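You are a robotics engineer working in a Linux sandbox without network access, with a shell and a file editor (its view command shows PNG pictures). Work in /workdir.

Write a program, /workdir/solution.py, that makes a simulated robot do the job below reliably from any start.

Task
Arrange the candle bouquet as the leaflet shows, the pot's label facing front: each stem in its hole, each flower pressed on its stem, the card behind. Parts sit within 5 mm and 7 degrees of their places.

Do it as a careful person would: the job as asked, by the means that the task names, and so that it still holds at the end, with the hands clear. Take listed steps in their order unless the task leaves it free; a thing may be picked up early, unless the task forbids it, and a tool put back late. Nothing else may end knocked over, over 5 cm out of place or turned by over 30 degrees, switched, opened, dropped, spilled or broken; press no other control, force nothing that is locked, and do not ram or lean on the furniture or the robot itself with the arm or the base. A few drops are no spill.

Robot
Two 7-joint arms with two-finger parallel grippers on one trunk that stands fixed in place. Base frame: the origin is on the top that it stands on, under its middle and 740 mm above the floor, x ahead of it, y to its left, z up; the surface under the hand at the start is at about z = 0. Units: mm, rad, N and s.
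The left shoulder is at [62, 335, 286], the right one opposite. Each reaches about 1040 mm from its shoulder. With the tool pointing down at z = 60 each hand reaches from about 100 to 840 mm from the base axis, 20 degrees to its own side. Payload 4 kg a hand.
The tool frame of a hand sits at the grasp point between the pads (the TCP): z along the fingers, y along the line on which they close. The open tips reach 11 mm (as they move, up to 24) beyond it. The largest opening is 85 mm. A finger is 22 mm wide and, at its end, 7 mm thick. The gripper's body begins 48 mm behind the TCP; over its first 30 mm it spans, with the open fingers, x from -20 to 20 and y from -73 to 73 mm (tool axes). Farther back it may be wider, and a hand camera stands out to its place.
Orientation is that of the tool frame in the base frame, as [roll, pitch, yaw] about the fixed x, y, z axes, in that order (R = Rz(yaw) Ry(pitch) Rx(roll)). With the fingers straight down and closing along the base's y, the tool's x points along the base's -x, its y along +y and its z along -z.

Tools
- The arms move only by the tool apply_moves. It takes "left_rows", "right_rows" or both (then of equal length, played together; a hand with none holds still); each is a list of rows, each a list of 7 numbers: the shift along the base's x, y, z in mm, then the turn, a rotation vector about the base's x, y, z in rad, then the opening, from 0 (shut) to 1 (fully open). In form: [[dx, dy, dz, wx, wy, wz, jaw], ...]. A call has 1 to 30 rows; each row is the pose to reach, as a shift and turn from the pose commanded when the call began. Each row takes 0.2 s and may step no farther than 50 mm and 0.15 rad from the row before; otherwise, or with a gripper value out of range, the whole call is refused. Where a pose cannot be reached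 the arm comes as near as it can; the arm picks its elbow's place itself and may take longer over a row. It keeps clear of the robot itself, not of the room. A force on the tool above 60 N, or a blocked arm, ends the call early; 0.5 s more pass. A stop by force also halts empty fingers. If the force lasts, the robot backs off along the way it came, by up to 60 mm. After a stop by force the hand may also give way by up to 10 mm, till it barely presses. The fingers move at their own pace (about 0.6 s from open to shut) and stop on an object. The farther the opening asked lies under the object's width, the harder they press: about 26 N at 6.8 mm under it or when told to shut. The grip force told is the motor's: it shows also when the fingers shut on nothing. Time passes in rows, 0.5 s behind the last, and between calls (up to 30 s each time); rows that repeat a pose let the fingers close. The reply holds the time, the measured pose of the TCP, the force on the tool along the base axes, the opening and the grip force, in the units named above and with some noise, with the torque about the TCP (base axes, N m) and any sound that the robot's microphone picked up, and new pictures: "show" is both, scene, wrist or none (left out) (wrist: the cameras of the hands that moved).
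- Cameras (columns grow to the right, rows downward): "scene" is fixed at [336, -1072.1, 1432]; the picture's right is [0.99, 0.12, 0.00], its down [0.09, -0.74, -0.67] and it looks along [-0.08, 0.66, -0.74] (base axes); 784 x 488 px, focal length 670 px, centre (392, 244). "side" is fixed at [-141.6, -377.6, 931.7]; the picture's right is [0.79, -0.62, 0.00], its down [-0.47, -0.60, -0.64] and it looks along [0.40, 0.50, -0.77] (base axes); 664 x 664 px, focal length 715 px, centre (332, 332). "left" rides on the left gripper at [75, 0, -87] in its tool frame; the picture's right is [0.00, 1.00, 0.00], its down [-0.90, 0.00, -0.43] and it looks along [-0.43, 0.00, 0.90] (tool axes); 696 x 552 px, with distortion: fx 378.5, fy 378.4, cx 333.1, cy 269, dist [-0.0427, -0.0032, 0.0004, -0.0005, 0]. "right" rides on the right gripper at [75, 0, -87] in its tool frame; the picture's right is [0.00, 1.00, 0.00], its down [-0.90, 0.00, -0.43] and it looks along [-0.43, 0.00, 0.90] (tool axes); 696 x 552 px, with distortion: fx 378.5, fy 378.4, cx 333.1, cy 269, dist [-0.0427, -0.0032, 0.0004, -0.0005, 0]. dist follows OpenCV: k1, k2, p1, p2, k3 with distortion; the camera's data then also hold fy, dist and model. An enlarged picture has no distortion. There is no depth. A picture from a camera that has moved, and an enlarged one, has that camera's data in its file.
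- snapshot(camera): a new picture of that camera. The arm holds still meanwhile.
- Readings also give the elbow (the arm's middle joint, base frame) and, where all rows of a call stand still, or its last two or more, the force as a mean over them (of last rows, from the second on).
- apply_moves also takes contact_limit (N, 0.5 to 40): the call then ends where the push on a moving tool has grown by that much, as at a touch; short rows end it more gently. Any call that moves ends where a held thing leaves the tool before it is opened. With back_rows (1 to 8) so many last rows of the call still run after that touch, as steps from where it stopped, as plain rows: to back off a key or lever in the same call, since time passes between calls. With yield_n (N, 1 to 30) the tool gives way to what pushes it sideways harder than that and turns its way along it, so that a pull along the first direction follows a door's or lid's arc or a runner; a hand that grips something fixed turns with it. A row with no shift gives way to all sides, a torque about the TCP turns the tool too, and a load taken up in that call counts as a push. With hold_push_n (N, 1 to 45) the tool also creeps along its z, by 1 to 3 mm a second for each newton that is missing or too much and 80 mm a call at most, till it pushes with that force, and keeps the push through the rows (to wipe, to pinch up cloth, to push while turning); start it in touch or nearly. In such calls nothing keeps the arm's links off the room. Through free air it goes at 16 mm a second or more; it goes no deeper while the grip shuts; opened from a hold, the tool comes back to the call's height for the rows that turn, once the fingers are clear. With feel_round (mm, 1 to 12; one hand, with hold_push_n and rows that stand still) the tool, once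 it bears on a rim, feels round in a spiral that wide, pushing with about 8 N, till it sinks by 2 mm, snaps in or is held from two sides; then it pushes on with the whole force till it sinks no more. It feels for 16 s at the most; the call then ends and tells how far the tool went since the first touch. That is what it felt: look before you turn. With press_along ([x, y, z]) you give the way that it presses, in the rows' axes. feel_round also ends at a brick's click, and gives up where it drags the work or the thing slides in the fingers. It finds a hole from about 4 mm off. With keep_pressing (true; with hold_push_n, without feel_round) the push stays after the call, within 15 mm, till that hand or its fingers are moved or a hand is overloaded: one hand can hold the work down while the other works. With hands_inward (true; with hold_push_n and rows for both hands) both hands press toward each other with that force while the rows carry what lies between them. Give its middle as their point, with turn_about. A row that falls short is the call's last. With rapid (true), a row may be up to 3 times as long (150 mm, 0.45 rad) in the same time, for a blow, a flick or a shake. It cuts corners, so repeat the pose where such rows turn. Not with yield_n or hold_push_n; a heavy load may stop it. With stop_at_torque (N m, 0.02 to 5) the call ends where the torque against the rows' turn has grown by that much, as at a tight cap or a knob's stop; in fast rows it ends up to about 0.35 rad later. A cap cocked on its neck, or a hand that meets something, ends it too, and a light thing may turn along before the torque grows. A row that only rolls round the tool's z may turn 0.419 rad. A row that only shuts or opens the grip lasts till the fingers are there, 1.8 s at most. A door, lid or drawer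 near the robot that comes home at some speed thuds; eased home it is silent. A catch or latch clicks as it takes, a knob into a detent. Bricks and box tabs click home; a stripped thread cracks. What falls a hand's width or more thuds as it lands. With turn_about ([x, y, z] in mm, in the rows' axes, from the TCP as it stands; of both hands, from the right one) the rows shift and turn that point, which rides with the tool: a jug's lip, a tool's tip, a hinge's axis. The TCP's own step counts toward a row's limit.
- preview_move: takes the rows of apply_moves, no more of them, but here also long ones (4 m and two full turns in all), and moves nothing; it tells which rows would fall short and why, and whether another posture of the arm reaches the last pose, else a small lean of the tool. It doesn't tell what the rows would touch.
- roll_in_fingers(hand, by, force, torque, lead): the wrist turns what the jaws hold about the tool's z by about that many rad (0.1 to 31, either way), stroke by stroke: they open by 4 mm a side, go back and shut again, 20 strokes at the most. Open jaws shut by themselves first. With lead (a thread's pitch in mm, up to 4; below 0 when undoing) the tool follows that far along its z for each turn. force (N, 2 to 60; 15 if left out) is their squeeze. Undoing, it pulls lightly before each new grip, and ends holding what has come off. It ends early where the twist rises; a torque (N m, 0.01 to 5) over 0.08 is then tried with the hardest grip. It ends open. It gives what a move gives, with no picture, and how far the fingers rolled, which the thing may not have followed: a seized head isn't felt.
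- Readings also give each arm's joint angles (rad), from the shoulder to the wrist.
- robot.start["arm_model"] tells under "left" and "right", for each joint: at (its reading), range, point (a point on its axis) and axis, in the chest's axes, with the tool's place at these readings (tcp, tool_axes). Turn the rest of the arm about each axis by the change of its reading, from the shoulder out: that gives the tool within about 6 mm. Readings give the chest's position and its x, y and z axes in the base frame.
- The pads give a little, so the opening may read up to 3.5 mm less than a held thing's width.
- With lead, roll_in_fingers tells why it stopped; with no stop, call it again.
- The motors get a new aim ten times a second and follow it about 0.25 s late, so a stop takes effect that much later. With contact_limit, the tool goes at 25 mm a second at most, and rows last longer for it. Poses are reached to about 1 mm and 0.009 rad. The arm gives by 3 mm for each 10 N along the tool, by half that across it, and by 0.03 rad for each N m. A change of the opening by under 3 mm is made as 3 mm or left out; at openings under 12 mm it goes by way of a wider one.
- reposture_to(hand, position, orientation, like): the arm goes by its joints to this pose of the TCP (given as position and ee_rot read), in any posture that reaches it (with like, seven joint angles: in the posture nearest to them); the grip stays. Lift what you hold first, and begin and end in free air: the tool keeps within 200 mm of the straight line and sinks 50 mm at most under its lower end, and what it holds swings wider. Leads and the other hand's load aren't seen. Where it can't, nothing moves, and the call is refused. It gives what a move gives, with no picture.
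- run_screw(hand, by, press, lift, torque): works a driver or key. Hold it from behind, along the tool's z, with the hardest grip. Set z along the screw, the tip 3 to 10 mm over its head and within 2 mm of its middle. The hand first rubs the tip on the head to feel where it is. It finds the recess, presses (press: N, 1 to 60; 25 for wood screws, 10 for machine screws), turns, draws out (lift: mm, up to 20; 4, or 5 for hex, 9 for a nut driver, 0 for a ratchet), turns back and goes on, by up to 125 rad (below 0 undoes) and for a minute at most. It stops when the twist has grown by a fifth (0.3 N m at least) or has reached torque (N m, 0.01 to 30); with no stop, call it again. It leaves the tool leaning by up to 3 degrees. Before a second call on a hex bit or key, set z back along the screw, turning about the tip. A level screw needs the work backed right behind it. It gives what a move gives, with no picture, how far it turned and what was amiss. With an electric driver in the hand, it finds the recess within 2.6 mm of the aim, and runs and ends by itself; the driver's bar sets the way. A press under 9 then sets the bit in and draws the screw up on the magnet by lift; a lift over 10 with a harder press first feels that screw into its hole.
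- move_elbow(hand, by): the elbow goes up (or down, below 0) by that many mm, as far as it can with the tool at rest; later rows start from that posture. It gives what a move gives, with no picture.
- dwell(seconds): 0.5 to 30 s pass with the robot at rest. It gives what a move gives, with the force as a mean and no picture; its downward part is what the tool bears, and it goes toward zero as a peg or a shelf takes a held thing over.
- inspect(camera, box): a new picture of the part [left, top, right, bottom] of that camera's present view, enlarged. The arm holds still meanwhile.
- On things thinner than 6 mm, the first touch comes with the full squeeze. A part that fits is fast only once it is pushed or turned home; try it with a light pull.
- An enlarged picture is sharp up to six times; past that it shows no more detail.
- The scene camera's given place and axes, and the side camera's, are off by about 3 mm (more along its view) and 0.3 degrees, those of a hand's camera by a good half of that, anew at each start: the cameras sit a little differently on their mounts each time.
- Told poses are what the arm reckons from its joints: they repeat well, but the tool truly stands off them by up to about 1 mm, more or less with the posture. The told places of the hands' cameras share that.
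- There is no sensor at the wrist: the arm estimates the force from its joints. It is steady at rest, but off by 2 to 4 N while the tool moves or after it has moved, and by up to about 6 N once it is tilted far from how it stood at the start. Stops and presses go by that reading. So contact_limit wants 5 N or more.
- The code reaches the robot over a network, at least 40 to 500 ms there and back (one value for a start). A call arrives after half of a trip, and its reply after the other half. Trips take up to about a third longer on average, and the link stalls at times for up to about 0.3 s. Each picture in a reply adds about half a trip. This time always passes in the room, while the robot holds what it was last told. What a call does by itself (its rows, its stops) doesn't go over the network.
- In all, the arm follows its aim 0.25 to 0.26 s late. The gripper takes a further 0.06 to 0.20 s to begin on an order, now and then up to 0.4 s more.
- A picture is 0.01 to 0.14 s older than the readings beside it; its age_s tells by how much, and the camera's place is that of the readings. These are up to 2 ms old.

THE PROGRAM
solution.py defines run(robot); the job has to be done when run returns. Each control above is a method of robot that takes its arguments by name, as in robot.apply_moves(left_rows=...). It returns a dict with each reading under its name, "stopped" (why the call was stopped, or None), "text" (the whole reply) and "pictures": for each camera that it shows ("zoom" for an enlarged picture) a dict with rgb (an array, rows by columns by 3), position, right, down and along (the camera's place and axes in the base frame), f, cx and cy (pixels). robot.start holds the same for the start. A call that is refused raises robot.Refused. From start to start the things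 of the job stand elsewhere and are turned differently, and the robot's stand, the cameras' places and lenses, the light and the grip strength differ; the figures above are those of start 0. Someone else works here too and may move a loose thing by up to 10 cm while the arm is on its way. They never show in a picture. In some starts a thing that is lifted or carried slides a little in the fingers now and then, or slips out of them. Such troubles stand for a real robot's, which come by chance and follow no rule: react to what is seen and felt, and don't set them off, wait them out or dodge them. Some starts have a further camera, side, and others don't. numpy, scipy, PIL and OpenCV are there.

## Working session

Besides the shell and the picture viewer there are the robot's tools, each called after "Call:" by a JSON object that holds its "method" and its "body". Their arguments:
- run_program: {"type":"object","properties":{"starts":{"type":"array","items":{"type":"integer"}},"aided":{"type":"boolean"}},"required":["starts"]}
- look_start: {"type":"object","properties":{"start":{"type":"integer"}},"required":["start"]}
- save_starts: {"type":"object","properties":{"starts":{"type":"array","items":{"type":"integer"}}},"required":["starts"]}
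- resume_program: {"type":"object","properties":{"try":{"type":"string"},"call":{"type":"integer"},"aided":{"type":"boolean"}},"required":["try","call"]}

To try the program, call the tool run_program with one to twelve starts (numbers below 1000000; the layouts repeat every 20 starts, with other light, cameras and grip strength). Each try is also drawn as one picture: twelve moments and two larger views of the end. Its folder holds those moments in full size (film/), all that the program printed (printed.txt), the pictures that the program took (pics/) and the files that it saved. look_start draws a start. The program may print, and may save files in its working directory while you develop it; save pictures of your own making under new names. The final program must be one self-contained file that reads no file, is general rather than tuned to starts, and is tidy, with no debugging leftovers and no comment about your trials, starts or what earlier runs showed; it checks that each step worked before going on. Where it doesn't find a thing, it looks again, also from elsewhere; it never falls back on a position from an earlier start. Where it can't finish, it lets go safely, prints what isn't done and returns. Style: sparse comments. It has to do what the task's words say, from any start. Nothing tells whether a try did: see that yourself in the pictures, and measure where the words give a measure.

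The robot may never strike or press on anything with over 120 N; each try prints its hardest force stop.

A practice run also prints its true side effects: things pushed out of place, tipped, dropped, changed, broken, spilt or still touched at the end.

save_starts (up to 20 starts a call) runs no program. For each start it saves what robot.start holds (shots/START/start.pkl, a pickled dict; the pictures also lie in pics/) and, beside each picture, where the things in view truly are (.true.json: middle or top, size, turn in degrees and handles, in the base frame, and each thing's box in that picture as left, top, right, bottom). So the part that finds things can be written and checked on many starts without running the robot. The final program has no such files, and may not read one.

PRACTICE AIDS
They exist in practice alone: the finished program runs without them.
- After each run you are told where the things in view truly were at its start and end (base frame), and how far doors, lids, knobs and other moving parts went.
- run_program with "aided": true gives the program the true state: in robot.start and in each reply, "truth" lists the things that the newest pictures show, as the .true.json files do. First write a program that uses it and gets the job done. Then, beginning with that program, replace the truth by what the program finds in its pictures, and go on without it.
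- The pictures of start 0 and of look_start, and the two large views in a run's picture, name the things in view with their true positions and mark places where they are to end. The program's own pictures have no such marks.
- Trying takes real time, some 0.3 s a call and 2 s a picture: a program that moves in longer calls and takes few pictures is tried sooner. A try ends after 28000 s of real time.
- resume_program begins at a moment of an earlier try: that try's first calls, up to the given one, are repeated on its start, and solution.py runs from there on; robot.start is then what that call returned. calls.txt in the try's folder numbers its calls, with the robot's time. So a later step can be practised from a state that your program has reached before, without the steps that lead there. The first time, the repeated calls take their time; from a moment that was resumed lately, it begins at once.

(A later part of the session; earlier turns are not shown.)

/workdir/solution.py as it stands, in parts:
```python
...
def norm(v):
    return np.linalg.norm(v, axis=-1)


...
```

View /workdir/dev/slip80.png

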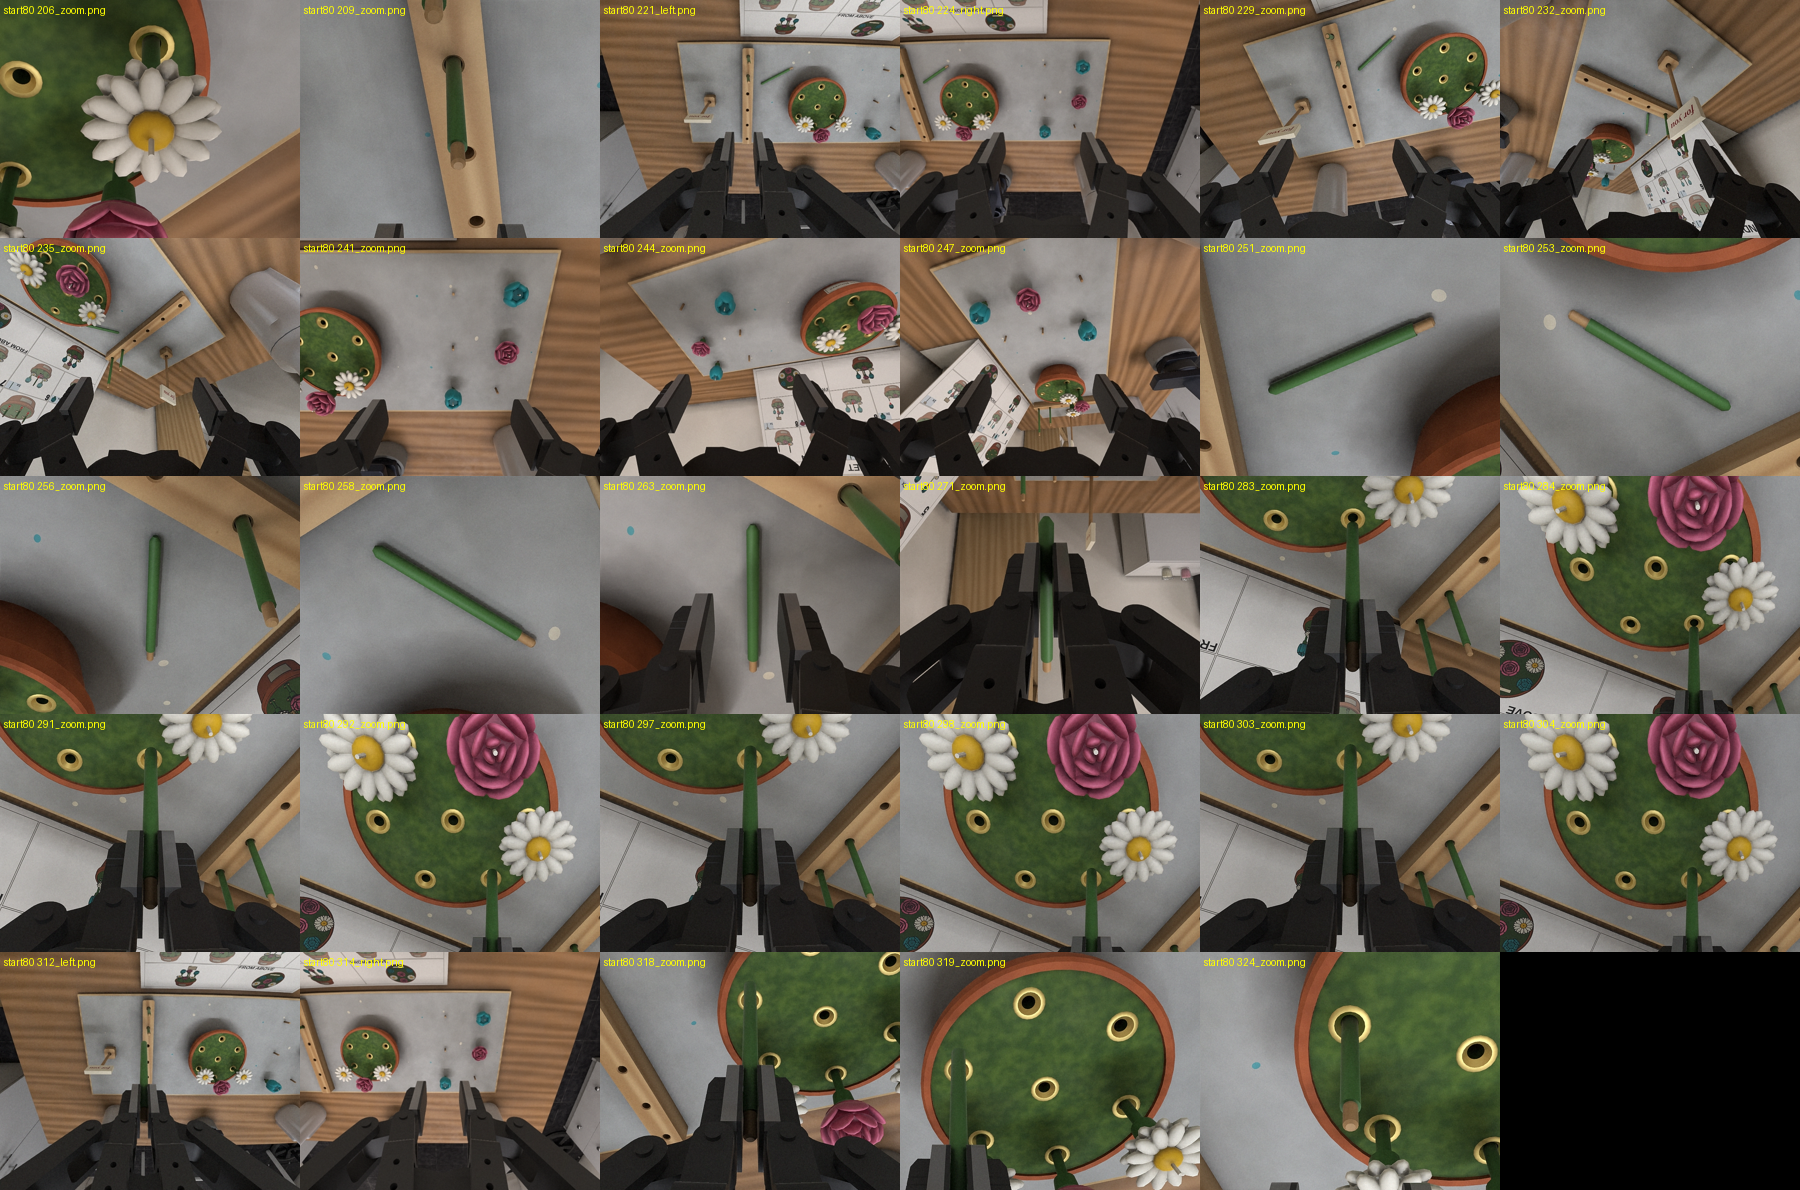

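View /workdir/dev/label_slip87.png

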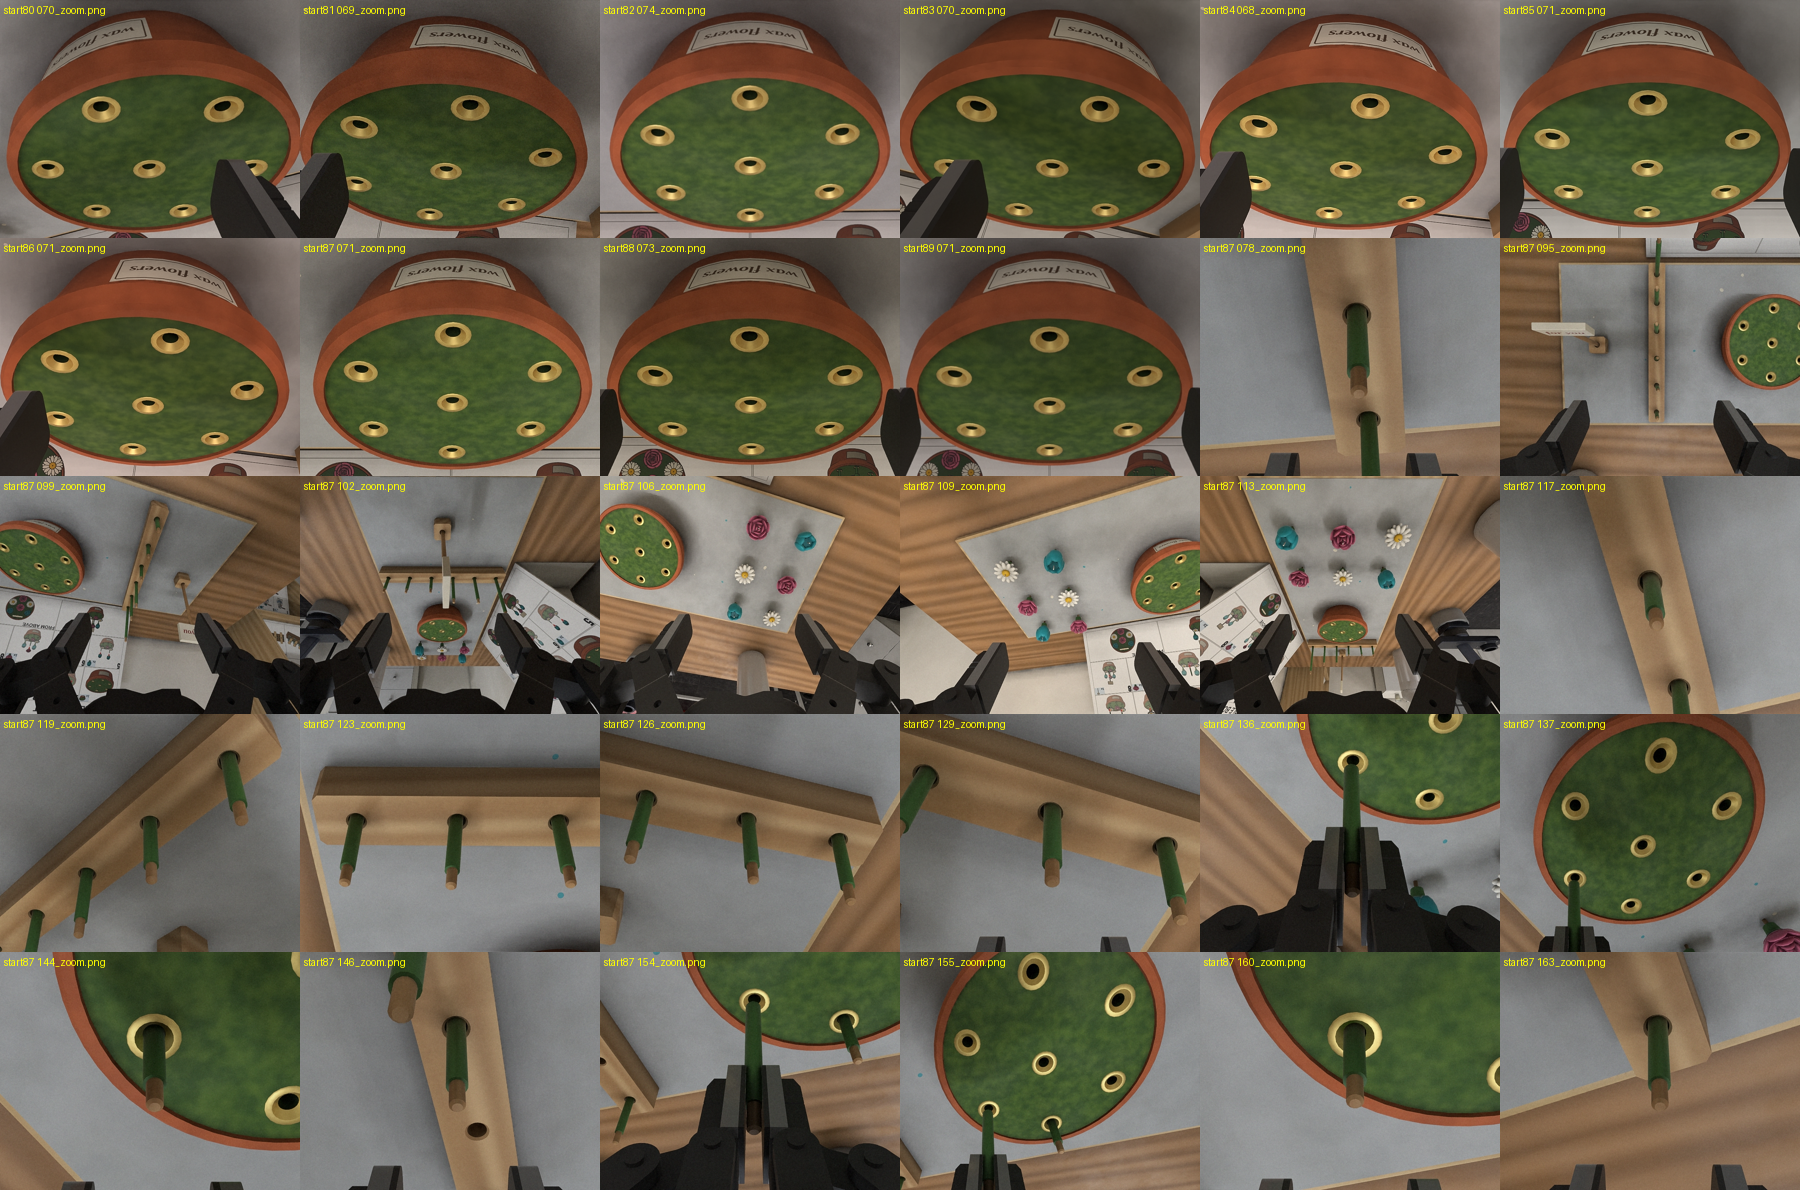

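Call:
{"method": "run_program", "body": {"starts": [90,91,92,93,94,95,96,97,98,99], "aided": false}}

```text
start 90: the program ran to its end; ended at 707 s after 325 calls; force stops 0; side effects: none; picture: runs/049_start90/film.png
truly, at the start (base frame, mm): long stem middle [438.0, 120.0, 78.0], turned -90.0 degrees; medium stem middle [339.0, 121.0, 63.0], turned -90.0 degrees; medium stem middle [389.0, 121.0, 63.0], turned -90.0 degrees; short stem middle [240.0, 120.0, 48.0], turned -90.0 degrees; short stem middle [190.0, 120.0, 48.0], turned -90.0 degrees; short stem middle [290.0, 120.0, 48.0], turned -90.0 degrees; card pick middle [317.0, 229.0, 98.0], turned -90.0 degrees; wax rose middle [315.0, -370.0, 49.0], turned -90.0 degrees; wax tulip middle [410.0, -370.0, 51.0], turned -90.0 degrees; wax tulip middle [220.0, -275.0, 51.0], turned -90.0 degrees; wax daisy middle [220.0, -370.0, 45.0], turned -90.0 degrees; wax rose middle [410.0, -275.0, 49.0], turned -90.0 degrees; wax daisy middle [315.0, -275.0, 45.0], turned -90.0 degrees; flower pot middle [315.0, -70.0, 44.0], turned -90.0 degrees; bouquet leaflet middle [585.0, -70.0, 133.0], turned -90.0 degrees; pale work board middle [315.0, -70.0, 19.0], turned -90.0 degrees
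truly, at the end (base frame, mm): long stem middle [316.0, -71.0, 103.0], turned -94.0 degrees; medium stem middle [343.0, -21.0, 88.0], turned -84.0 degrees; medium stem middle [342.0, -119.0, 88.0], turned -90.0 degrees; short stem middle [260.0, -70.0, 73.0], turned -90.0 degrees; short stem middle [287.0, -118.0, 73.0], turned -89.0 degrees; short stem middle [286.0, -22.0, 73.0], turned -90.0 degrees; card pick middle [374.0, -70.0, 123.0], turned -90.0 degrees; wax rose middle [317.0, -71.0, 182.0], turned -92.0 degrees; wax tulip middle [340.0, -120.0, 154.0], turned -65.0 degrees; wax tulip middle [344.0, -19.0, 154.0], turned -80.0 degrees; wax daisy middle [288.0, -117.0, 118.0], turned -89.0 degrees; wax rose middle [261.0, -70.0, 122.0], turned -89.0 degrees; wax daisy middle [284.0, -22.0, 118.0], turned -89.0 degrees
The bouquet is arranged.

start 91: the program ran to its end; ended at 636 s after 319 calls; force stops 0; side effects: none; picture: runs/049_start91/film.png
truly, at the start (base frame, mm): long stem middle [488.0, 170.0, 78.0], turned -90.0 degrees; medium stem middle [389.0, 171.0, 63.0], turned -90.0 degrees; medium stem middle [439.0, 171.0, 63.0], turned -90.0 degrees; short stem middle [290.0, 170.0, 48.0], turned -90.0 degrees; short stem middle [240.0, 170.0, 48.0], turned -90.0 degrees; short stem middle [340.0, 170.0, 48.0], turned -90.0 degrees; card pick middle [367.0, 279.0, 98.0], turned -90.0 degrees; wax rose middle [365.0, -320.0, 49.0], turned -90.0 degrees; wax tulip middle [460.0, -320.0, 51.0], turned -90.0 degrees; wax tulip middle [270.0, -225.0, 51.0], turned -90.0 degrees; wax daisy middle [270.0, -320.0, 45.0], turned -90.0 degrees; wax rose middle [460.0, -225.0, 49.0], turned -90.0 degrees; wax daisy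 middle [365.0, -225.0, 45.0], turned -90.0 degrees; flower pot middle [365.0, -20.0, 44.0], turned -90.0 degrees; pale work board middle [365.0, -20.0, 19.0], turned -90.0 degrees; bouquet leaflet middle [635.0, -20.0, 133.0], turned -90.0 degrees
truly, at the end (base frame, mm): long stem middle [364.0, -19.0, 103.0], turned -103.0 degrees; medium stem middle [394.0, 28.0, 88.0], turned -96.0 degrees; medium stem middle [393.0, -69.0, 88.0], turned -88.0 degrees; short stem middle [336.0, 29.0, 73.0], turned -91.0 degrees; short stem middle [338.0, -69.0, 73.0], turned -85.0 degrees; short stem middle [309.0, -20.0, 73.0], turned -87.0 degrees; card pick middle [421.0, -18.0, 123.0], turned -90.0 degrees; wax rose middle [364.0, -18.0, 182.0], turned -93.0 degrees; wax tulip middle [393.0, -71.0, 154.0], turned -83.0 degrees; wax tulip middle [394.0, 27.0, 154.0], turned -83.0 degrees; wax daisy middle [339.0, -69.0, 118.0], turned -91.0 degrees; wax rose middle [308.0, -18.0, 122.0], turned -89.0 degrees; wax daisy middle [335.0, 29.0, 118.0], turned -90.0 degrees
The bouquet is arranged.

start 92: the program ran to its end; ended at 671 s after 346 calls; force stops 0; side effects: none; picture: runs/049_start92/film.png
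truly, at the start (base frame, mm): long stem middle [488.0, 20.0, 78.0], turned -90.0 degrees; medium stem middle [389.0, 21.0, 63.0], turned -90.0 degrees; medium stem middle [439.0, 21.0, 63.0], turned -90.0 degrees; short stem middle [290.0, 20.0, 48.0], turned -90.0 degrees; short stem middle [240.0, 20.0, 48.0], turned -90.0 degrees; short stem middle [340.0, 20.0, 48.0], turned -90.0 degrees; card pick middle [367.0, 129.0, 98.0], turned -90.0 degrees; wax rose middle [365.0, -470.0, 49.0], turned -90.0 degrees; wax tulip middle [460.0, -470.0, 51.0], turned -90.0 degrees; wax tulip middle [270.0, -375.0, 51.0], turned -90.0 degrees; wax daisy middle [270.0, -470.0, 45.0], turned -90.0 degrees; wax rose middle [460.0, -375.0, 49.0], turned -90.0 degrees; wax daisy middle [365.0, -375.0, 45.0], turned -90.0 degrees; bouquet leaflet middle [635.0, -170.0, 133.0], turned -90.0 degrees; flower pot middle [365.0, -170.0, 44.0], turned -90.0 degrees; pale work board middle [365.0, -170.0, 19.0], turned -90.0 degrees
truly, at the end (base frame, mm): long stem middle [365.0, -169.0, 103.0], turned -92.0 degrees; medium stem middle [392.0, -122.0, 88.0], turned -77.0 degrees; medium stem middle [392.0, -219.0, 88.0], turned -78.0 degrees; short stem middle [308.0, -170.0, 73.0], turned -90.0 degrees; short stem middle [337.0, -218.0, 73.0], turned -86.0 degrees; short stem middle [338.0, -122.0, 73.0], turned -90.0 degrees; card pick middle [424.0, -170.0, 123.0], turned -90.0 degrees; wax rose middle [366.0, -168.0, 182.0], turned -92.0 degrees; wax tulip middle [390.0, -219.0, 154.0], turned -87.0 degrees; wax tulip middle [390.0, -123.0, 154.0], turned -98.0 degrees; wax daisy middle [338.0, -217.0, 118.0], turned -91.0 degrees; wax rose middle [306.0, -170.0, 122.0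], turned -92.0 degrees; wax daisy middle [339.0, -122.0, 118.0], turned -89.0 degrees
The bouquet is arranged.

start 93: the program ran to its end; ended at 591 s after 328 calls; force stops 0; side effects: none; picture: runs/049_start93/film.png
truly, at the start (base frame, mm): long stem middle [438.0, 70.0, 78.0], turned -90.0 degrees; medium stem middle [339.0, 71.0, 63.0], turned -90.0 degrees; medium stem middle [389.0, 71.0, 63.0], turned -90.0 degrees; short stem middle [240.0, 70.0, 48.0], turned -90.0 degrees; short stem middle [190.0, 70.0, 48.0], turned -90.0 degrees; short stem middle [290.0, 70.0, 48.0], turned -90.0 degrees; card pick middle [317.0, 178.0, 98.0], turned -90.0 degrees; wax rose middle [315.0, -420.0, 49.0], turned -90.0 degrees; wax tulip middle [410.0, -420.0, 51.0], turned -90.0 degrees; wax tulip middle [220.0, -325.0, 51.0], turned -90.0 degrees; wax daisy middle [220.0, -420.0, 45.0], turned -90.0 degrees; wax rose middle [410.0, -325.0, 49.0], turned -90.0 degrees; wax daisy middle [315.0, -325.0, 45.0], turned -90.0 degrees; flower pot middle [315.0, -120.0, 44.0], turned -90.0 degrees; bouquet leaflet middle [585.0, -120.0, 133.0], turned -90.0 degrees; pale work board middle [315.0, -120.0, 19.0], turned -90.0 degrees
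truly, at the end (base frame, mm): long stem middle [313.0, -120.0, 103.0], turned -90.0 degrees; medium stem middle [343.0, -72.0, 88.0], turned -105.0 degrees; medium stem middle [343.0, -168.0, 88.0], turned -85.0 degrees; short stem middle [260.0, -120.0, 73.0], turned -91.0 degrees; short stem middle [288.0, -169.0, 73.0], turned -90.0 degrees; short stem middle [288.0, -72.0, 73.0], turned -100.0 degrees; card pick middle [369.0, -121.0, 123.0], turned -90.0 degrees; wax rose middle [311.0, -119.0, 182.0], turned -90.0 degrees; wax tulip middle [344.0, -166.0, 154.0], turned -82.0 degrees; wax tulip middle [342.0, -74.0, 154.0], turned -94.0 degrees; wax daisy middle [289.0, -169.0, 118.0], turned -90.0 degrees; wax rose middle [261.0, -119.0, 122.0], turned -89.0 degrees; wax daisy middle [289.0, -72.0, 118.0], turned -90.0 degrees
The bouquet is arranged.

start 94: the program ran to its end; ended at 658 s after 335 calls; force stops 0; side effects: none; picture: runs/049_start94/film.png
truly, at the start (base frame, mm): long stem middle [438.0, 120.0, 78.0], turned -90.0 degrees; medium stem middle [339.0, 121.0, 63.0], turned -90.0 degrees; medium stem middle [389.0, 121.0, 63.0], turned -90.0 degrees; short stem middle [240.0, 120.0, 48.0], turned -90.0 degrees; short stem middle [190.0, 120.0, 48.0], turned -90.0 degrees; short stem middle [290.0, 120.0, 48.0], turned -90.0 degrees; card pick middle [317.0, 228.0, 98.0], turned -90.0 degrees; wax rose middle [315.0, -370.0, 49.0], turned -90.0 degrees; wax tulip middle [410.0, -370.0, 51.0], turned -90.0 degrees; wax tulip middle [220.0, -275.0, 51.0], turned -90.0 degrees; wax daisy middle [220.0, -370.0, 45.0], turned -90.0 degrees; wax rose middle [410.0, -275.0, 49.0], turned -90.0 degrees; wax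 daisy middle [315.0, -275.0, 45.0], turned -90.0 degrees; bouquet leaflet middle [585.0, -70.0, 133.0], turned -90.0 degrees; flower pot middle [315.0, -70.0, 44.0], turned -90.0 degrees; pale work board middle [315.0, -70.0, 19.0], turned -90.0 degrees
truly, at the end (base frame, mm): long stem middle [314.0, -71.0, 103.0], turned -90.0 degrees; medium stem middle [343.0, -21.0, 88.0], turned -89.0 degrees; medium stem middle [344.0, -118.0, 88.0], turned -75.0 degrees; short stem middle [258.0, -70.0, 73.0], turned -90.0 degrees; short stem middle [288.0, -119.0, 73.0], turned -89.0 degrees; short stem middle [287.0, -21.0, 73.0], turned -106.0 degrees; card pick middle [373.0, -71.0, 123.0], turned -90.0 degrees; wax rose middle [313.0, -73.0, 182.0], turned -91.0 degrees; wax tulip middle [344.0, -118.0, 154.0], turned -88.0 degrees; wax tulip middle [343.0, -21.0, 154.0], turned -102.0 degrees; wax daisy middle [289.0, -119.0, 118.0], turned -85.0 degrees; wax rose middle [256.0, -70.0, 122.0], turned -84.0 degrees; wax daisy middle [289.0, -21.0, 118.0], turned -89.0 degrees
The bouquet is arranged.

start 95: the program ran to its end; ended at 598 s after 323 calls; force stops 0; side effects: none; picture: runs/049_start95/film.png
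truly, at the start (base frame, mm): long stem middle [438.0, 120.0, 78.0], turned -90.0 degrees; medium stem middle [339.0, 121.0, 63.0], turned -90.0 degrees; medium stem middle [389.0, 121.0, 63.0], turned -90.0 degrees; short stem middle [240.0, 120.0, 48.0], turned -90.0 degrees; short stem middle [190.0, 120.0, 48.0], turned -90.0 degrees; short stem middle [290.0, 120.0, 48.0], turned -90.0 degrees; card pick middle [317.0, 228.0, 98.0], turned -90.0 degrees; wax rose middle [315.0, -370.0, 49.0], turned -90.0 degrees; wax tulip middle [410.0, -370.0, 51.0], turned -90.0 degrees; wax tulip middle [220.0, -275.0, 51.0], turned -90.0 degrees; wax daisy middle [220.0, -370.0, 45.0], turned -90.0 degrees; wax rose middle [410.0, -275.0, 49.0], turned -90.0 degrees; wax daisy middle [315.0, -275.0, 45.0], turned -90.0 degrees; bouquet leaflet middle [585.0, -70.0, 133.0], turned -90.0 degrees; flower pot middle [315.0, -70.0, 44.0], turned -90.0 degrees; pale work board middle [315.0, -70.0, 19.0], turned -90.0 degrees
truly, at the end (base frame, mm): long stem middle [314.0, -69.0, 103.0], turned -93.0 degrees; medium stem middle [342.0, -21.0, 88.0], turned -87.0 degrees; medium stem middle [342.0, -118.0, 88.0], turned -103.0 degrees; short stem middle [260.0, -70.0, 73.0], turned -90.0 degrees; short stem middle [287.0, -119.0, 73.0], turned -81.0 degrees; short stem middle [287.0, -21.0, 73.0], turned -90.0 degrees; card pick middle [371.0, -72.0, 123.0], turned -90.0 degrees; wax rose middle [314.0, -68.0, 182.0], turned -93.0 degrees; wax tulip middle [340.0, -118.0, 154.0], turned -99.0 degrees; wax tulip middle [340.0, -21.0, 154.0], turned -96.0 degrees; wax daisy middle [285.0, -120.0, 118.0], turned -87.0 degrees; wax rose middle [262.0, -70.0, 122.0],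 turned -89.0 degrees; wax daisy middle [286.0, -20.0, 118.0], turned -90.0 degrees
The bouquet is arranged.

start 96: the program ran to its end; ended at 664 s after 357 calls; force stops 0; side effects: none; picture: runs/049_start96/film.png
truly, at the start (base frame, mm): long stem middle [438.0, 120.0, 78.0], turned -90.0 degrees; medium stem middle [339.0, 121.0, 63.0], turned -90.0 degrees; medium stem middle [389.0, 121.0, 63.0], turned -90.0 degrees; short stem middle [240.0, 120.0, 48.0], turned -90.0 degrees; short stem middle [190.0, 120.0, 48.0], turned -90.0 degrees; short stem middle [290.0, 120.0, 48.0], turned -90.0 degrees; card pick middle [317.0, 228.0, 98.0], turned -90.0 degrees; wax rose middle [315.0, -370.0, 49.0], turned -90.0 degrees; wax tulip middle [410.0, -370.0, 51.0], turned -90.0 degrees; wax tulip middle [220.0, -275.0, 51.0], turned -90.0 degrees; wax daisy middle [220.0, -370.0, 45.0], turned -90.0 degrees; wax rose middle [410.0, -275.0, 49.0], turned -90.0 degrees; wax daisy middle [315.0, -275.0, 45.0], turned -90.0 degrees; flower pot middle [315.0, -70.0, 44.0], turned -90.0 degrees; bouquet leaflet middle [585.0, -70.0, 133.0], turned -90.0 degrees; pale work board middle [315.0, -70.0, 19.0], turned -90.0 degrees
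truly, at the end (base frame, mm): long stem middle [315.0, -71.0, 103.0], turned -101.0 degrees; medium stem middle [344.0, -20.0, 88.0], turned -77.0 degrees; medium stem middle [344.0, -118.0, 88.0], turned -84.0 degrees; short stem middle [258.0, -70.0, 73.0], turned -90.0 degrees; short stem middle [287.0, -119.0, 73.0], turned -97.0 degrees; short stem middle [287.0, -21.0, 73.0], turned -91.0 degrees; card pick middle [371.0, -69.0, 123.0], turned -90.0 degrees; wax rose middle [314.0, -73.0, 182.0], turned -102.0 degrees; wax tulip middle [344.0, -116.0, 154.0], turned -65.0 degrees; wax tulip middle [345.0, -19.0, 154.0], turned -76.0 degrees; wax daisy middle [287.0, -120.0, 118.0], turned -90.0 degrees; wax rose middle [256.0, -70.0, 122.0], turned -91.0 degrees; wax daisy middle [288.0, -20.0, 118.0], turned -87.0 degrees
The bouquet is arranged.

start 97: the program ran to its end; ended at 573 s after 319 calls; force stops 0; side effects: none; picture: runs/049_start97/film.png
truly, at the start (base frame, mm): long stem middle [438.0, 120.0, 78.0], turned -90.0 degrees; medium stem middle [339.0, 121.0, 63.0], turned -90.0 degrees; medium stem middle [389.0, 121.0, 63.0], turned -90.0 degrees; short stem middle [240.0, 120.0, 48.0], turned -90.0 degrees; short stem middle [190.0, 120.0, 48.0], turned -90.0 degrees; short stem middle [290.0, 120.0, 48.0], turned -90.0 degrees; card pick middle [317.0, 229.0, 98.0], turned -90.0 degrees; wax rose middle [315.0, -370.0, 49.0], turned -90.0 degrees; wax tulip middle [410.0, -370.0, 51.0], turned -90.0 degrees; wax tulip middle [220.0, -275.0, 51.0], turned -90.0 degrees; wax daisy middle [220.0, -370.0, 45.0], turned -90.0 degrees; wax rose middle [410.0, -275.0, 49.0], turned -90.0 degrees; wax daisy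 middle [315.0, -275.0, 45.0], turned -90.0 degrees; bouquet leaflet middle [585.0, -70.0, 133.0], turned -90.0 degrees; flower pot middle [315.0, -70.0, 44.0], turned -90.0 degrees; pale work board middle [315.0, -70.0, 19.0], turned -90.0 degrees
truly, at the end (base frame, mm): long stem middle [315.0, -69.0, 103.0], turned -94.0 degrees; medium stem middle [342.0, -21.0, 88.0], turned -90.0 degrees; medium stem middle [342.0, -118.0, 88.0], turned -91.0 degrees; short stem middle [259.0, -71.0, 73.0], turned -99.0 degrees; short stem middle [288.0, -119.0, 73.0], turned -89.0 degrees; short stem middle [287.0, -22.0, 73.0], turned -100.0 degrees; card pick middle [370.0, -72.0, 123.0], turned -90.0 degrees; wax rose middle [315.0, -68.0, 182.0], turned -88.0 degrees; wax tulip middle [340.0, -117.0, 154.0], turned -97.0 degrees; wax tulip middle [339.0, -21.0, 154.0], turned -90.0 degrees; wax daisy middle [289.0, -119.0, 118.0], turned -90.0 degrees; wax rose middle [258.0, -72.0, 122.0], turned -91.0 degrees; wax daisy middle [288.0, -23.0, 118.0], turned -90.0 degrees
The bouquet is arranged.

start 98: the program ran to its end; ended at 586 s after 320 calls; force stops 0; side effects: none; picture: runs/049_start98/film.png
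truly, at the start (base frame, mm): long stem middle [438.0, 120.0, 78.0], turned -90.0 degrees; medium stem middle [339.0, 121.0, 63.0], turned -90.0 degrees; medium stem middle [389.0, 121.0, 63.0], turned -90.0 degrees; short stem middle [240.0, 120.0, 48.0], turned -90.0 degrees; short stem middle [190.0, 120.0, 48.0], turned -90.0 degrees; short stem middle [290.0, 120.0, 48.0], turned -90.0 degrees; card pick middle [317.0, 228.0, 98.0], turned -90.0 degrees; wax rose middle [315.0, -370.0, 49.0], turned -90.0 degrees; wax tulip middle [410.0, -370.0, 51.0], turned -90.0 degrees; wax tulip middle [220.0, -275.0, 51.0], turned -90.0 degrees; wax daisy middle [220.0, -370.0, 45.0], turned -90.0 degrees; wax rose middle [410.0, -275.0, 49.0], turned -90.0 degrees; wax daisy middle [315.0, -275.0, 45.0], turned -90.0 degrees; bouquet leaflet middle [585.0, -70.0, 133.0], turned -90.0 degrees; flower pot middle [315.0, -70.0, 44.0], turned -90.0 degrees; pale work board middle [315.0, -70.0, 19.0], turned -90.0 degrees
truly, at the end (base frame, mm): long stem middle [316.0, -70.0, 103.0], turned -90.0 degrees; medium stem middle [342.0, -22.0, 88.0], turned -81.0 degrees; medium stem middle [342.0, -119.0, 88.0], turned -76.0 degrees; short stem middle [258.0, -70.0, 73.0], turned -99.0 degrees; short stem middle [287.0, -119.0, 73.0], turned -80.0 degrees; short stem middle [288.0, -22.0, 73.0], turned -91.0 degrees; card pick middle [369.0, -71.0, 123.0], turned -90.0 degrees; wax rose middle [318.0, -69.0, 182.0], turned -90.0 degrees; wax tulip middle [340.0, -120.0, 154.0], turned -89.0 degrees; wax tulip middle [340.0, -24.0, 154.0], turned -92.0 degrees; wax daisy middle [289.0, -119.0, 118.0], turned -88.0 degrees; wax rose middle [257.0, -69.0, 122.0], turned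 -89.0 degrees; wax daisy middle [289.0, -22.0, 118.0], turned -91.0 degrees
The bouquet is arranged.

start 99: the program ran to its end; ended at 632 s after 322 calls; force stops 0; side effects: none; picture: runs/049_start99/film.png
truly, at the start (base frame, mm): long stem middle [438.0, 120.0, 78.0], turned -90.0 degrees; medium stem middle [339.0, 121.0, 63.0], turned -90.0 degrees; medium stem middle [389.0, 121.0, 63.0], turned -90.0 degrees; short stem middle [240.0, 120.0, 48.0], turned -90.0 degrees; short stem middle [190.0, 120.0, 48.0], turned -90.0 degrees; short stem middle [290.0, 120.0, 48.0], turned -90.0 degrees; card pick middle [317.0, 228.0, 98.0], turned -90.0 degrees; wax rose middle [315.0, -370.0, 49.0], turned -90.0 degrees; wax tulip middle [410.0, -370.0, 51.0], turned -90.0 degrees; wax tulip middle [220.0, -275.0, 51.0], turned -90.0 degrees; wax daisy middle [220.0, -370.0, 45.0], turned -90.0 degrees; wax rose middle [410.0, -275.0, 49.0], turned -90.0 degrees; wax daisy middle [315.0, -275.0, 45.0], turned -90.0 degrees; flower pot middle [315.0, -70.0, 44.0], turned -90.0 degrees; pale work board middle [315.0, -70.0, 19.0], turned -90.0 degrees; bouquet leaflet middle [585.0, -70.0, 133.0], turned -90.0 degrees
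truly, at the end (base frame, mm): long stem middle [316.0, -70.0, 103.0], turned -87.0 degrees; medium stem middle [342.0, -22.0, 88.0], turned -90.0 degrees; medium stem middle [342.0, -119.0, 88.0], turned -81.0 degrees; short stem middle [258.0, -70.0, 73.0], turned -86.0 degrees; short stem middle [287.0, -118.0, 73.0], turned -102.0 degrees; short stem middle [288.0, -21.0, 73.0], turned -87.0 degrees; card pick middle [370.0, -70.0, 123.0], turned -90.0 degrees; wax rose middle [317.0, -71.0, 182.0], turned -90.0 degrees; wax tulip middle [340.0, -120.0, 154.0], turned -91.0 degrees; wax tulip middle [339.0, -22.0, 154.0], turned -87.0 degrees; wax daisy middle [289.0, -118.0, 118.0], turned -89.0 degrees; wax rose middle [257.0, -70.0, 122.0], turned -91.0 degrees; wax daisy middle [289.0, -21.0, 118.0], turned -89.0 degrees
The bouquet is arranged.
```

```bash
cd /workdir && python3 - <<'EOF'
import numpy as np, glob
from PIL import Image, ImageDraw
ends = {
90: ((315,-70), "316,-71,103 343,-21,88 342,-119,88 260,-70,73 287,-118,73 286,-22,73 374,-70,123 317,-71,182 340,-120,154 344,-19,154 288,-117,118 261,-70,122 284,-22,118"),
91: ((365,-20), "364,-19,103 394,28,88 393,-69,88 336,29,73 338,-69,73 309,-20,73 421,-18,123 364,-18,182 393,-71,154 394,27,154 339,-69,118 308,-18,122 335,29,118"),
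92: ((365,-170), "365,-169,103 392,-122,88 392,-219,88 308,-170,73 337,-218,73 338,-122,73 424,-170,123 366,-168,182 390,-219,154 390,-123,154 338,-217,118 306,-170,122 339,-122,118"),
93: ((315,-120), "313,-120,103 343,-72,88 343,-168,88 260,-120,73 288,-169,73 288,-72,73 369,-121,123 311,-119,182 344,-166,154 342,-74,154 289,-169,118 261,-119,122 289,-72,118"),
94: ((315,-70), "314,-71,103 343,-21,88 344,-118,88 258,-70,73 288,-119,73 287,-21,73 373,-71,123 313,-73,182 344,-118,154 343,-21,154 289,-119,118 256,-70,122 289,-21,118"),
95: ((315,-70), "314,-69,103 342,-21,88 342,-118,88 260,-70,73 287,-119,73 287,-21,73 371,-72,123 314,-68,182 340,-118,154 340,-21,154 285,-120,118 262,-70,122 286,-20,118"),
96: ((315,-70), "315,-71,103 344,-20,88 344,-118,88 258,-70,73 287,-119,73 287,-21,73 371,-69,123 314,-73,182 344,-116,154 345,-19,154 287,-120,118 256,-70,122 288,-20,118"),
97: ((315,-70), "315,-69,103 342,-21,88 342,-118,88 259,-71,73 288,-119,73 287,-22,73 370,-72,123 315,-68,182 340,-117,154 339,-21,154 289,-119,118 258,-72,122 288,-23,118"),
98: ((315,-70), "316,-70,103 342,-22,88 342,-119,88 258,-70,73 287,-119,73 288,-22,73 369,-71,123 318,-69,182 340,-120,154 340,-24,154 289,-119,118 257,-69,122 289,-22,118"),
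99: ((315,-70), "316,-70,103 342,-22,88 342,-119,88 258,-70,73 287,-118,73 288,-21,73 370,-70,123 317,-71,182 340,-120,154 339,-22,154 289,-118,118 257,-70,122 289,-21,118"),
}
want = np.array([(0,0,103),(28,48.5,88),(28,-48.5,88),(-56,0,73),(-28,48.5,73),(-28,-48.5,73),(56,0,123),(0,0,182),(28,48.5,154),(28,-48.5,154),(-28,48.5,118),(-28,-48.5,118),(-56,0,122)],float)
for s,(P,t) in ends.items():
    q = np.array([[float(v) for v in w.split(',')] for w in t.split()]) - [*P,0]
    d = np.linalg.norm(q[:,None]-want[None],axis=2)
    print(s, 'all places filled', len(set(d.argmin(1)))==13, 'worst %.1f'%d.min(1).max())
W,H=300,238
m=Image.new('RGB',(W*6,H*5))
for i,s in enumerate(range(90,100)):
    z=sorted(glob.glob(f'runs/049_start{s}/pics/*_zoom.png'))
    for j,x in enumerate([z[14],z[-3],z[-2]]):
        im=Image.open(x).convert('RGB').resize((W,H)); ImageDraw.Draw(im).text((4,4),str(s),fill='yellow')
        m.paste(im,(((i%2)*3+j)*W,(i//2)*H))
m.save('dev/final_views2.png')
EOF
cmp solution.py runs/049_start99/solution.py && cmp solution.py runs/048_start80/solution.py && echo same file; grep -n -E "open\(|truth|pickle|dbg|imwrite|import " solution.py
```

```text
90 all places filled True worst 3.4
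91 all places filled True worst 2.5
92 all places filled True worst 3.4
93 all places filled True worst 4.1
94 all places filled True worst 3.6
95 all places filled True worst 3.0
96 all places filled True worst 3.2
97 all places filled True worst 4.0
98 all places filled True worst 3.9
99 all places filled True worst 4.0
same file
2:from collections import Counter
3:from functools import lru_cache
4:from itertools import product
5:from typing import NamedTuple
7:import cv2
8:import numpy as np
9:from scipy.spatial import ConvexHull
10:from scipy.spatial.transform import Rotation
```

View /workdir/dev/final_views2.png

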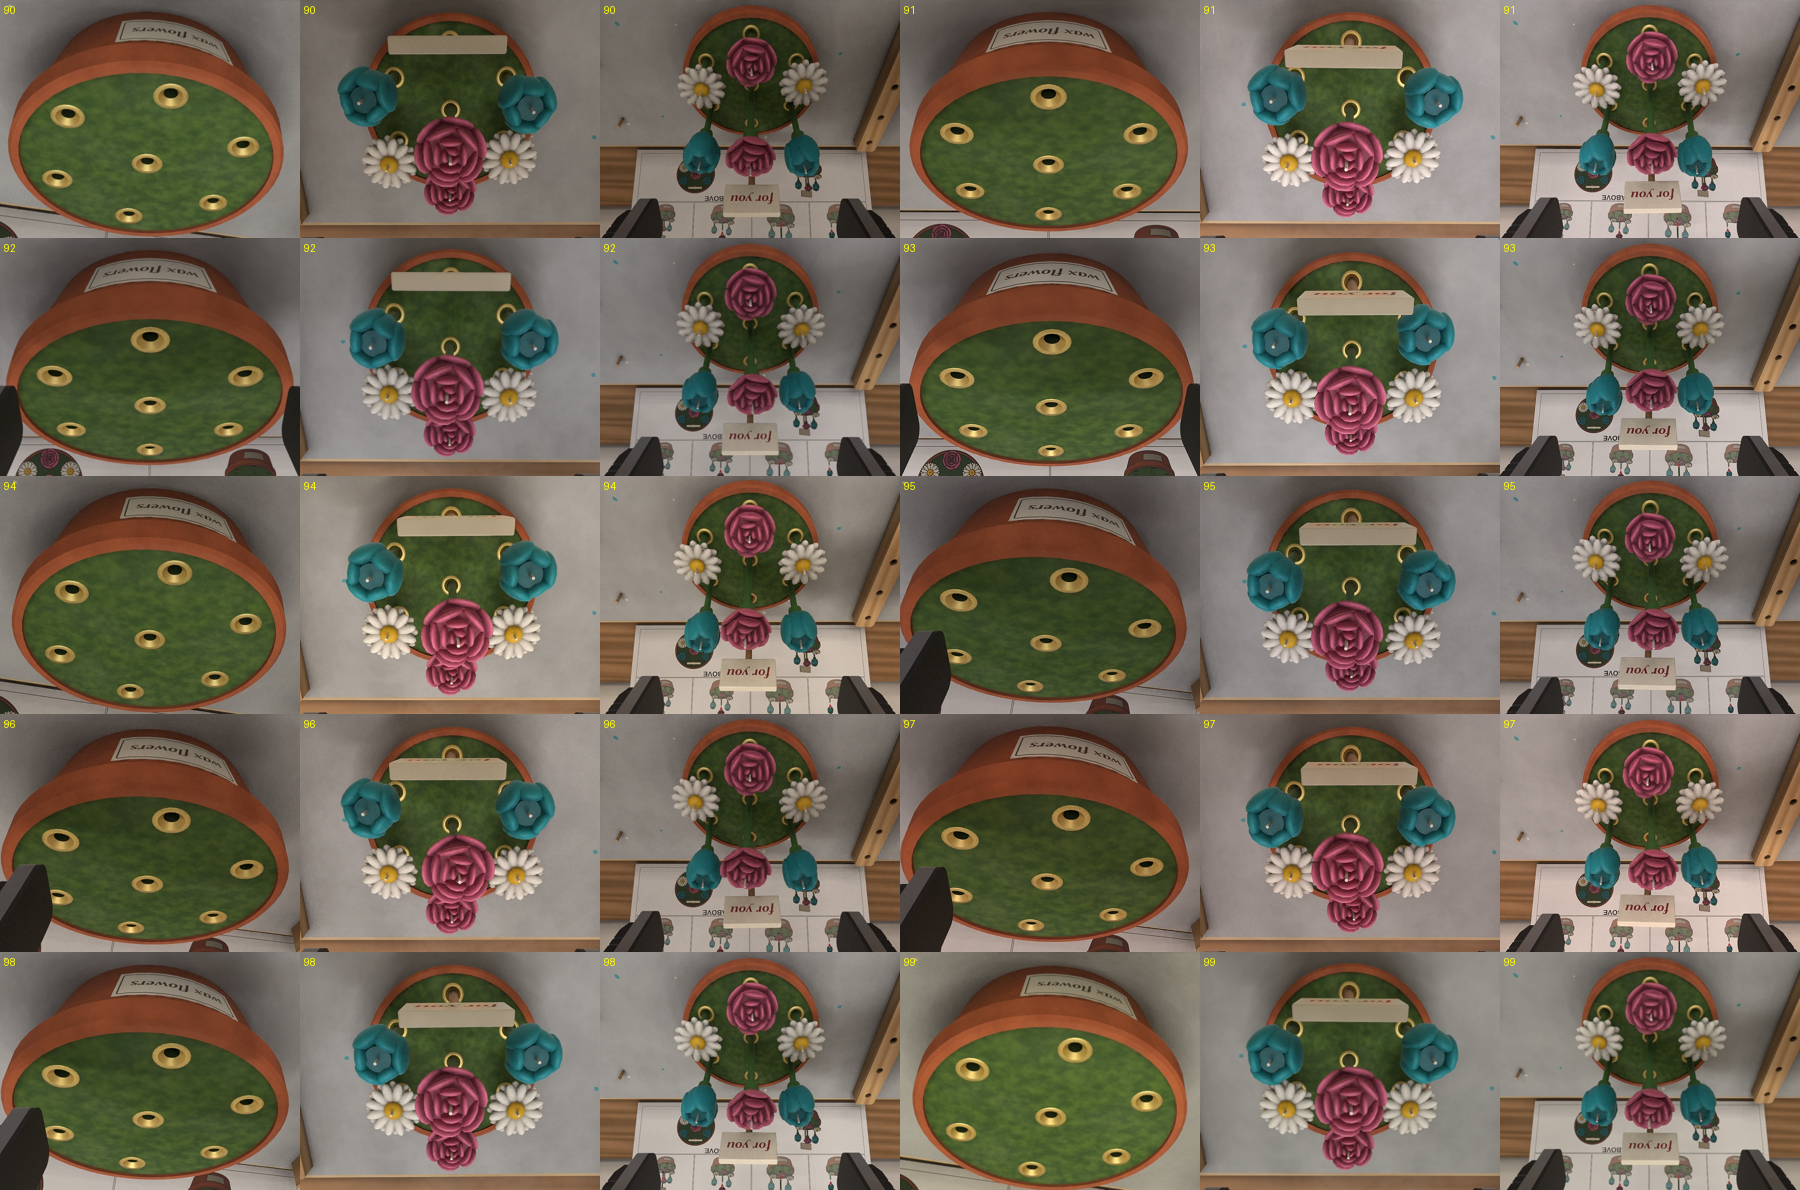

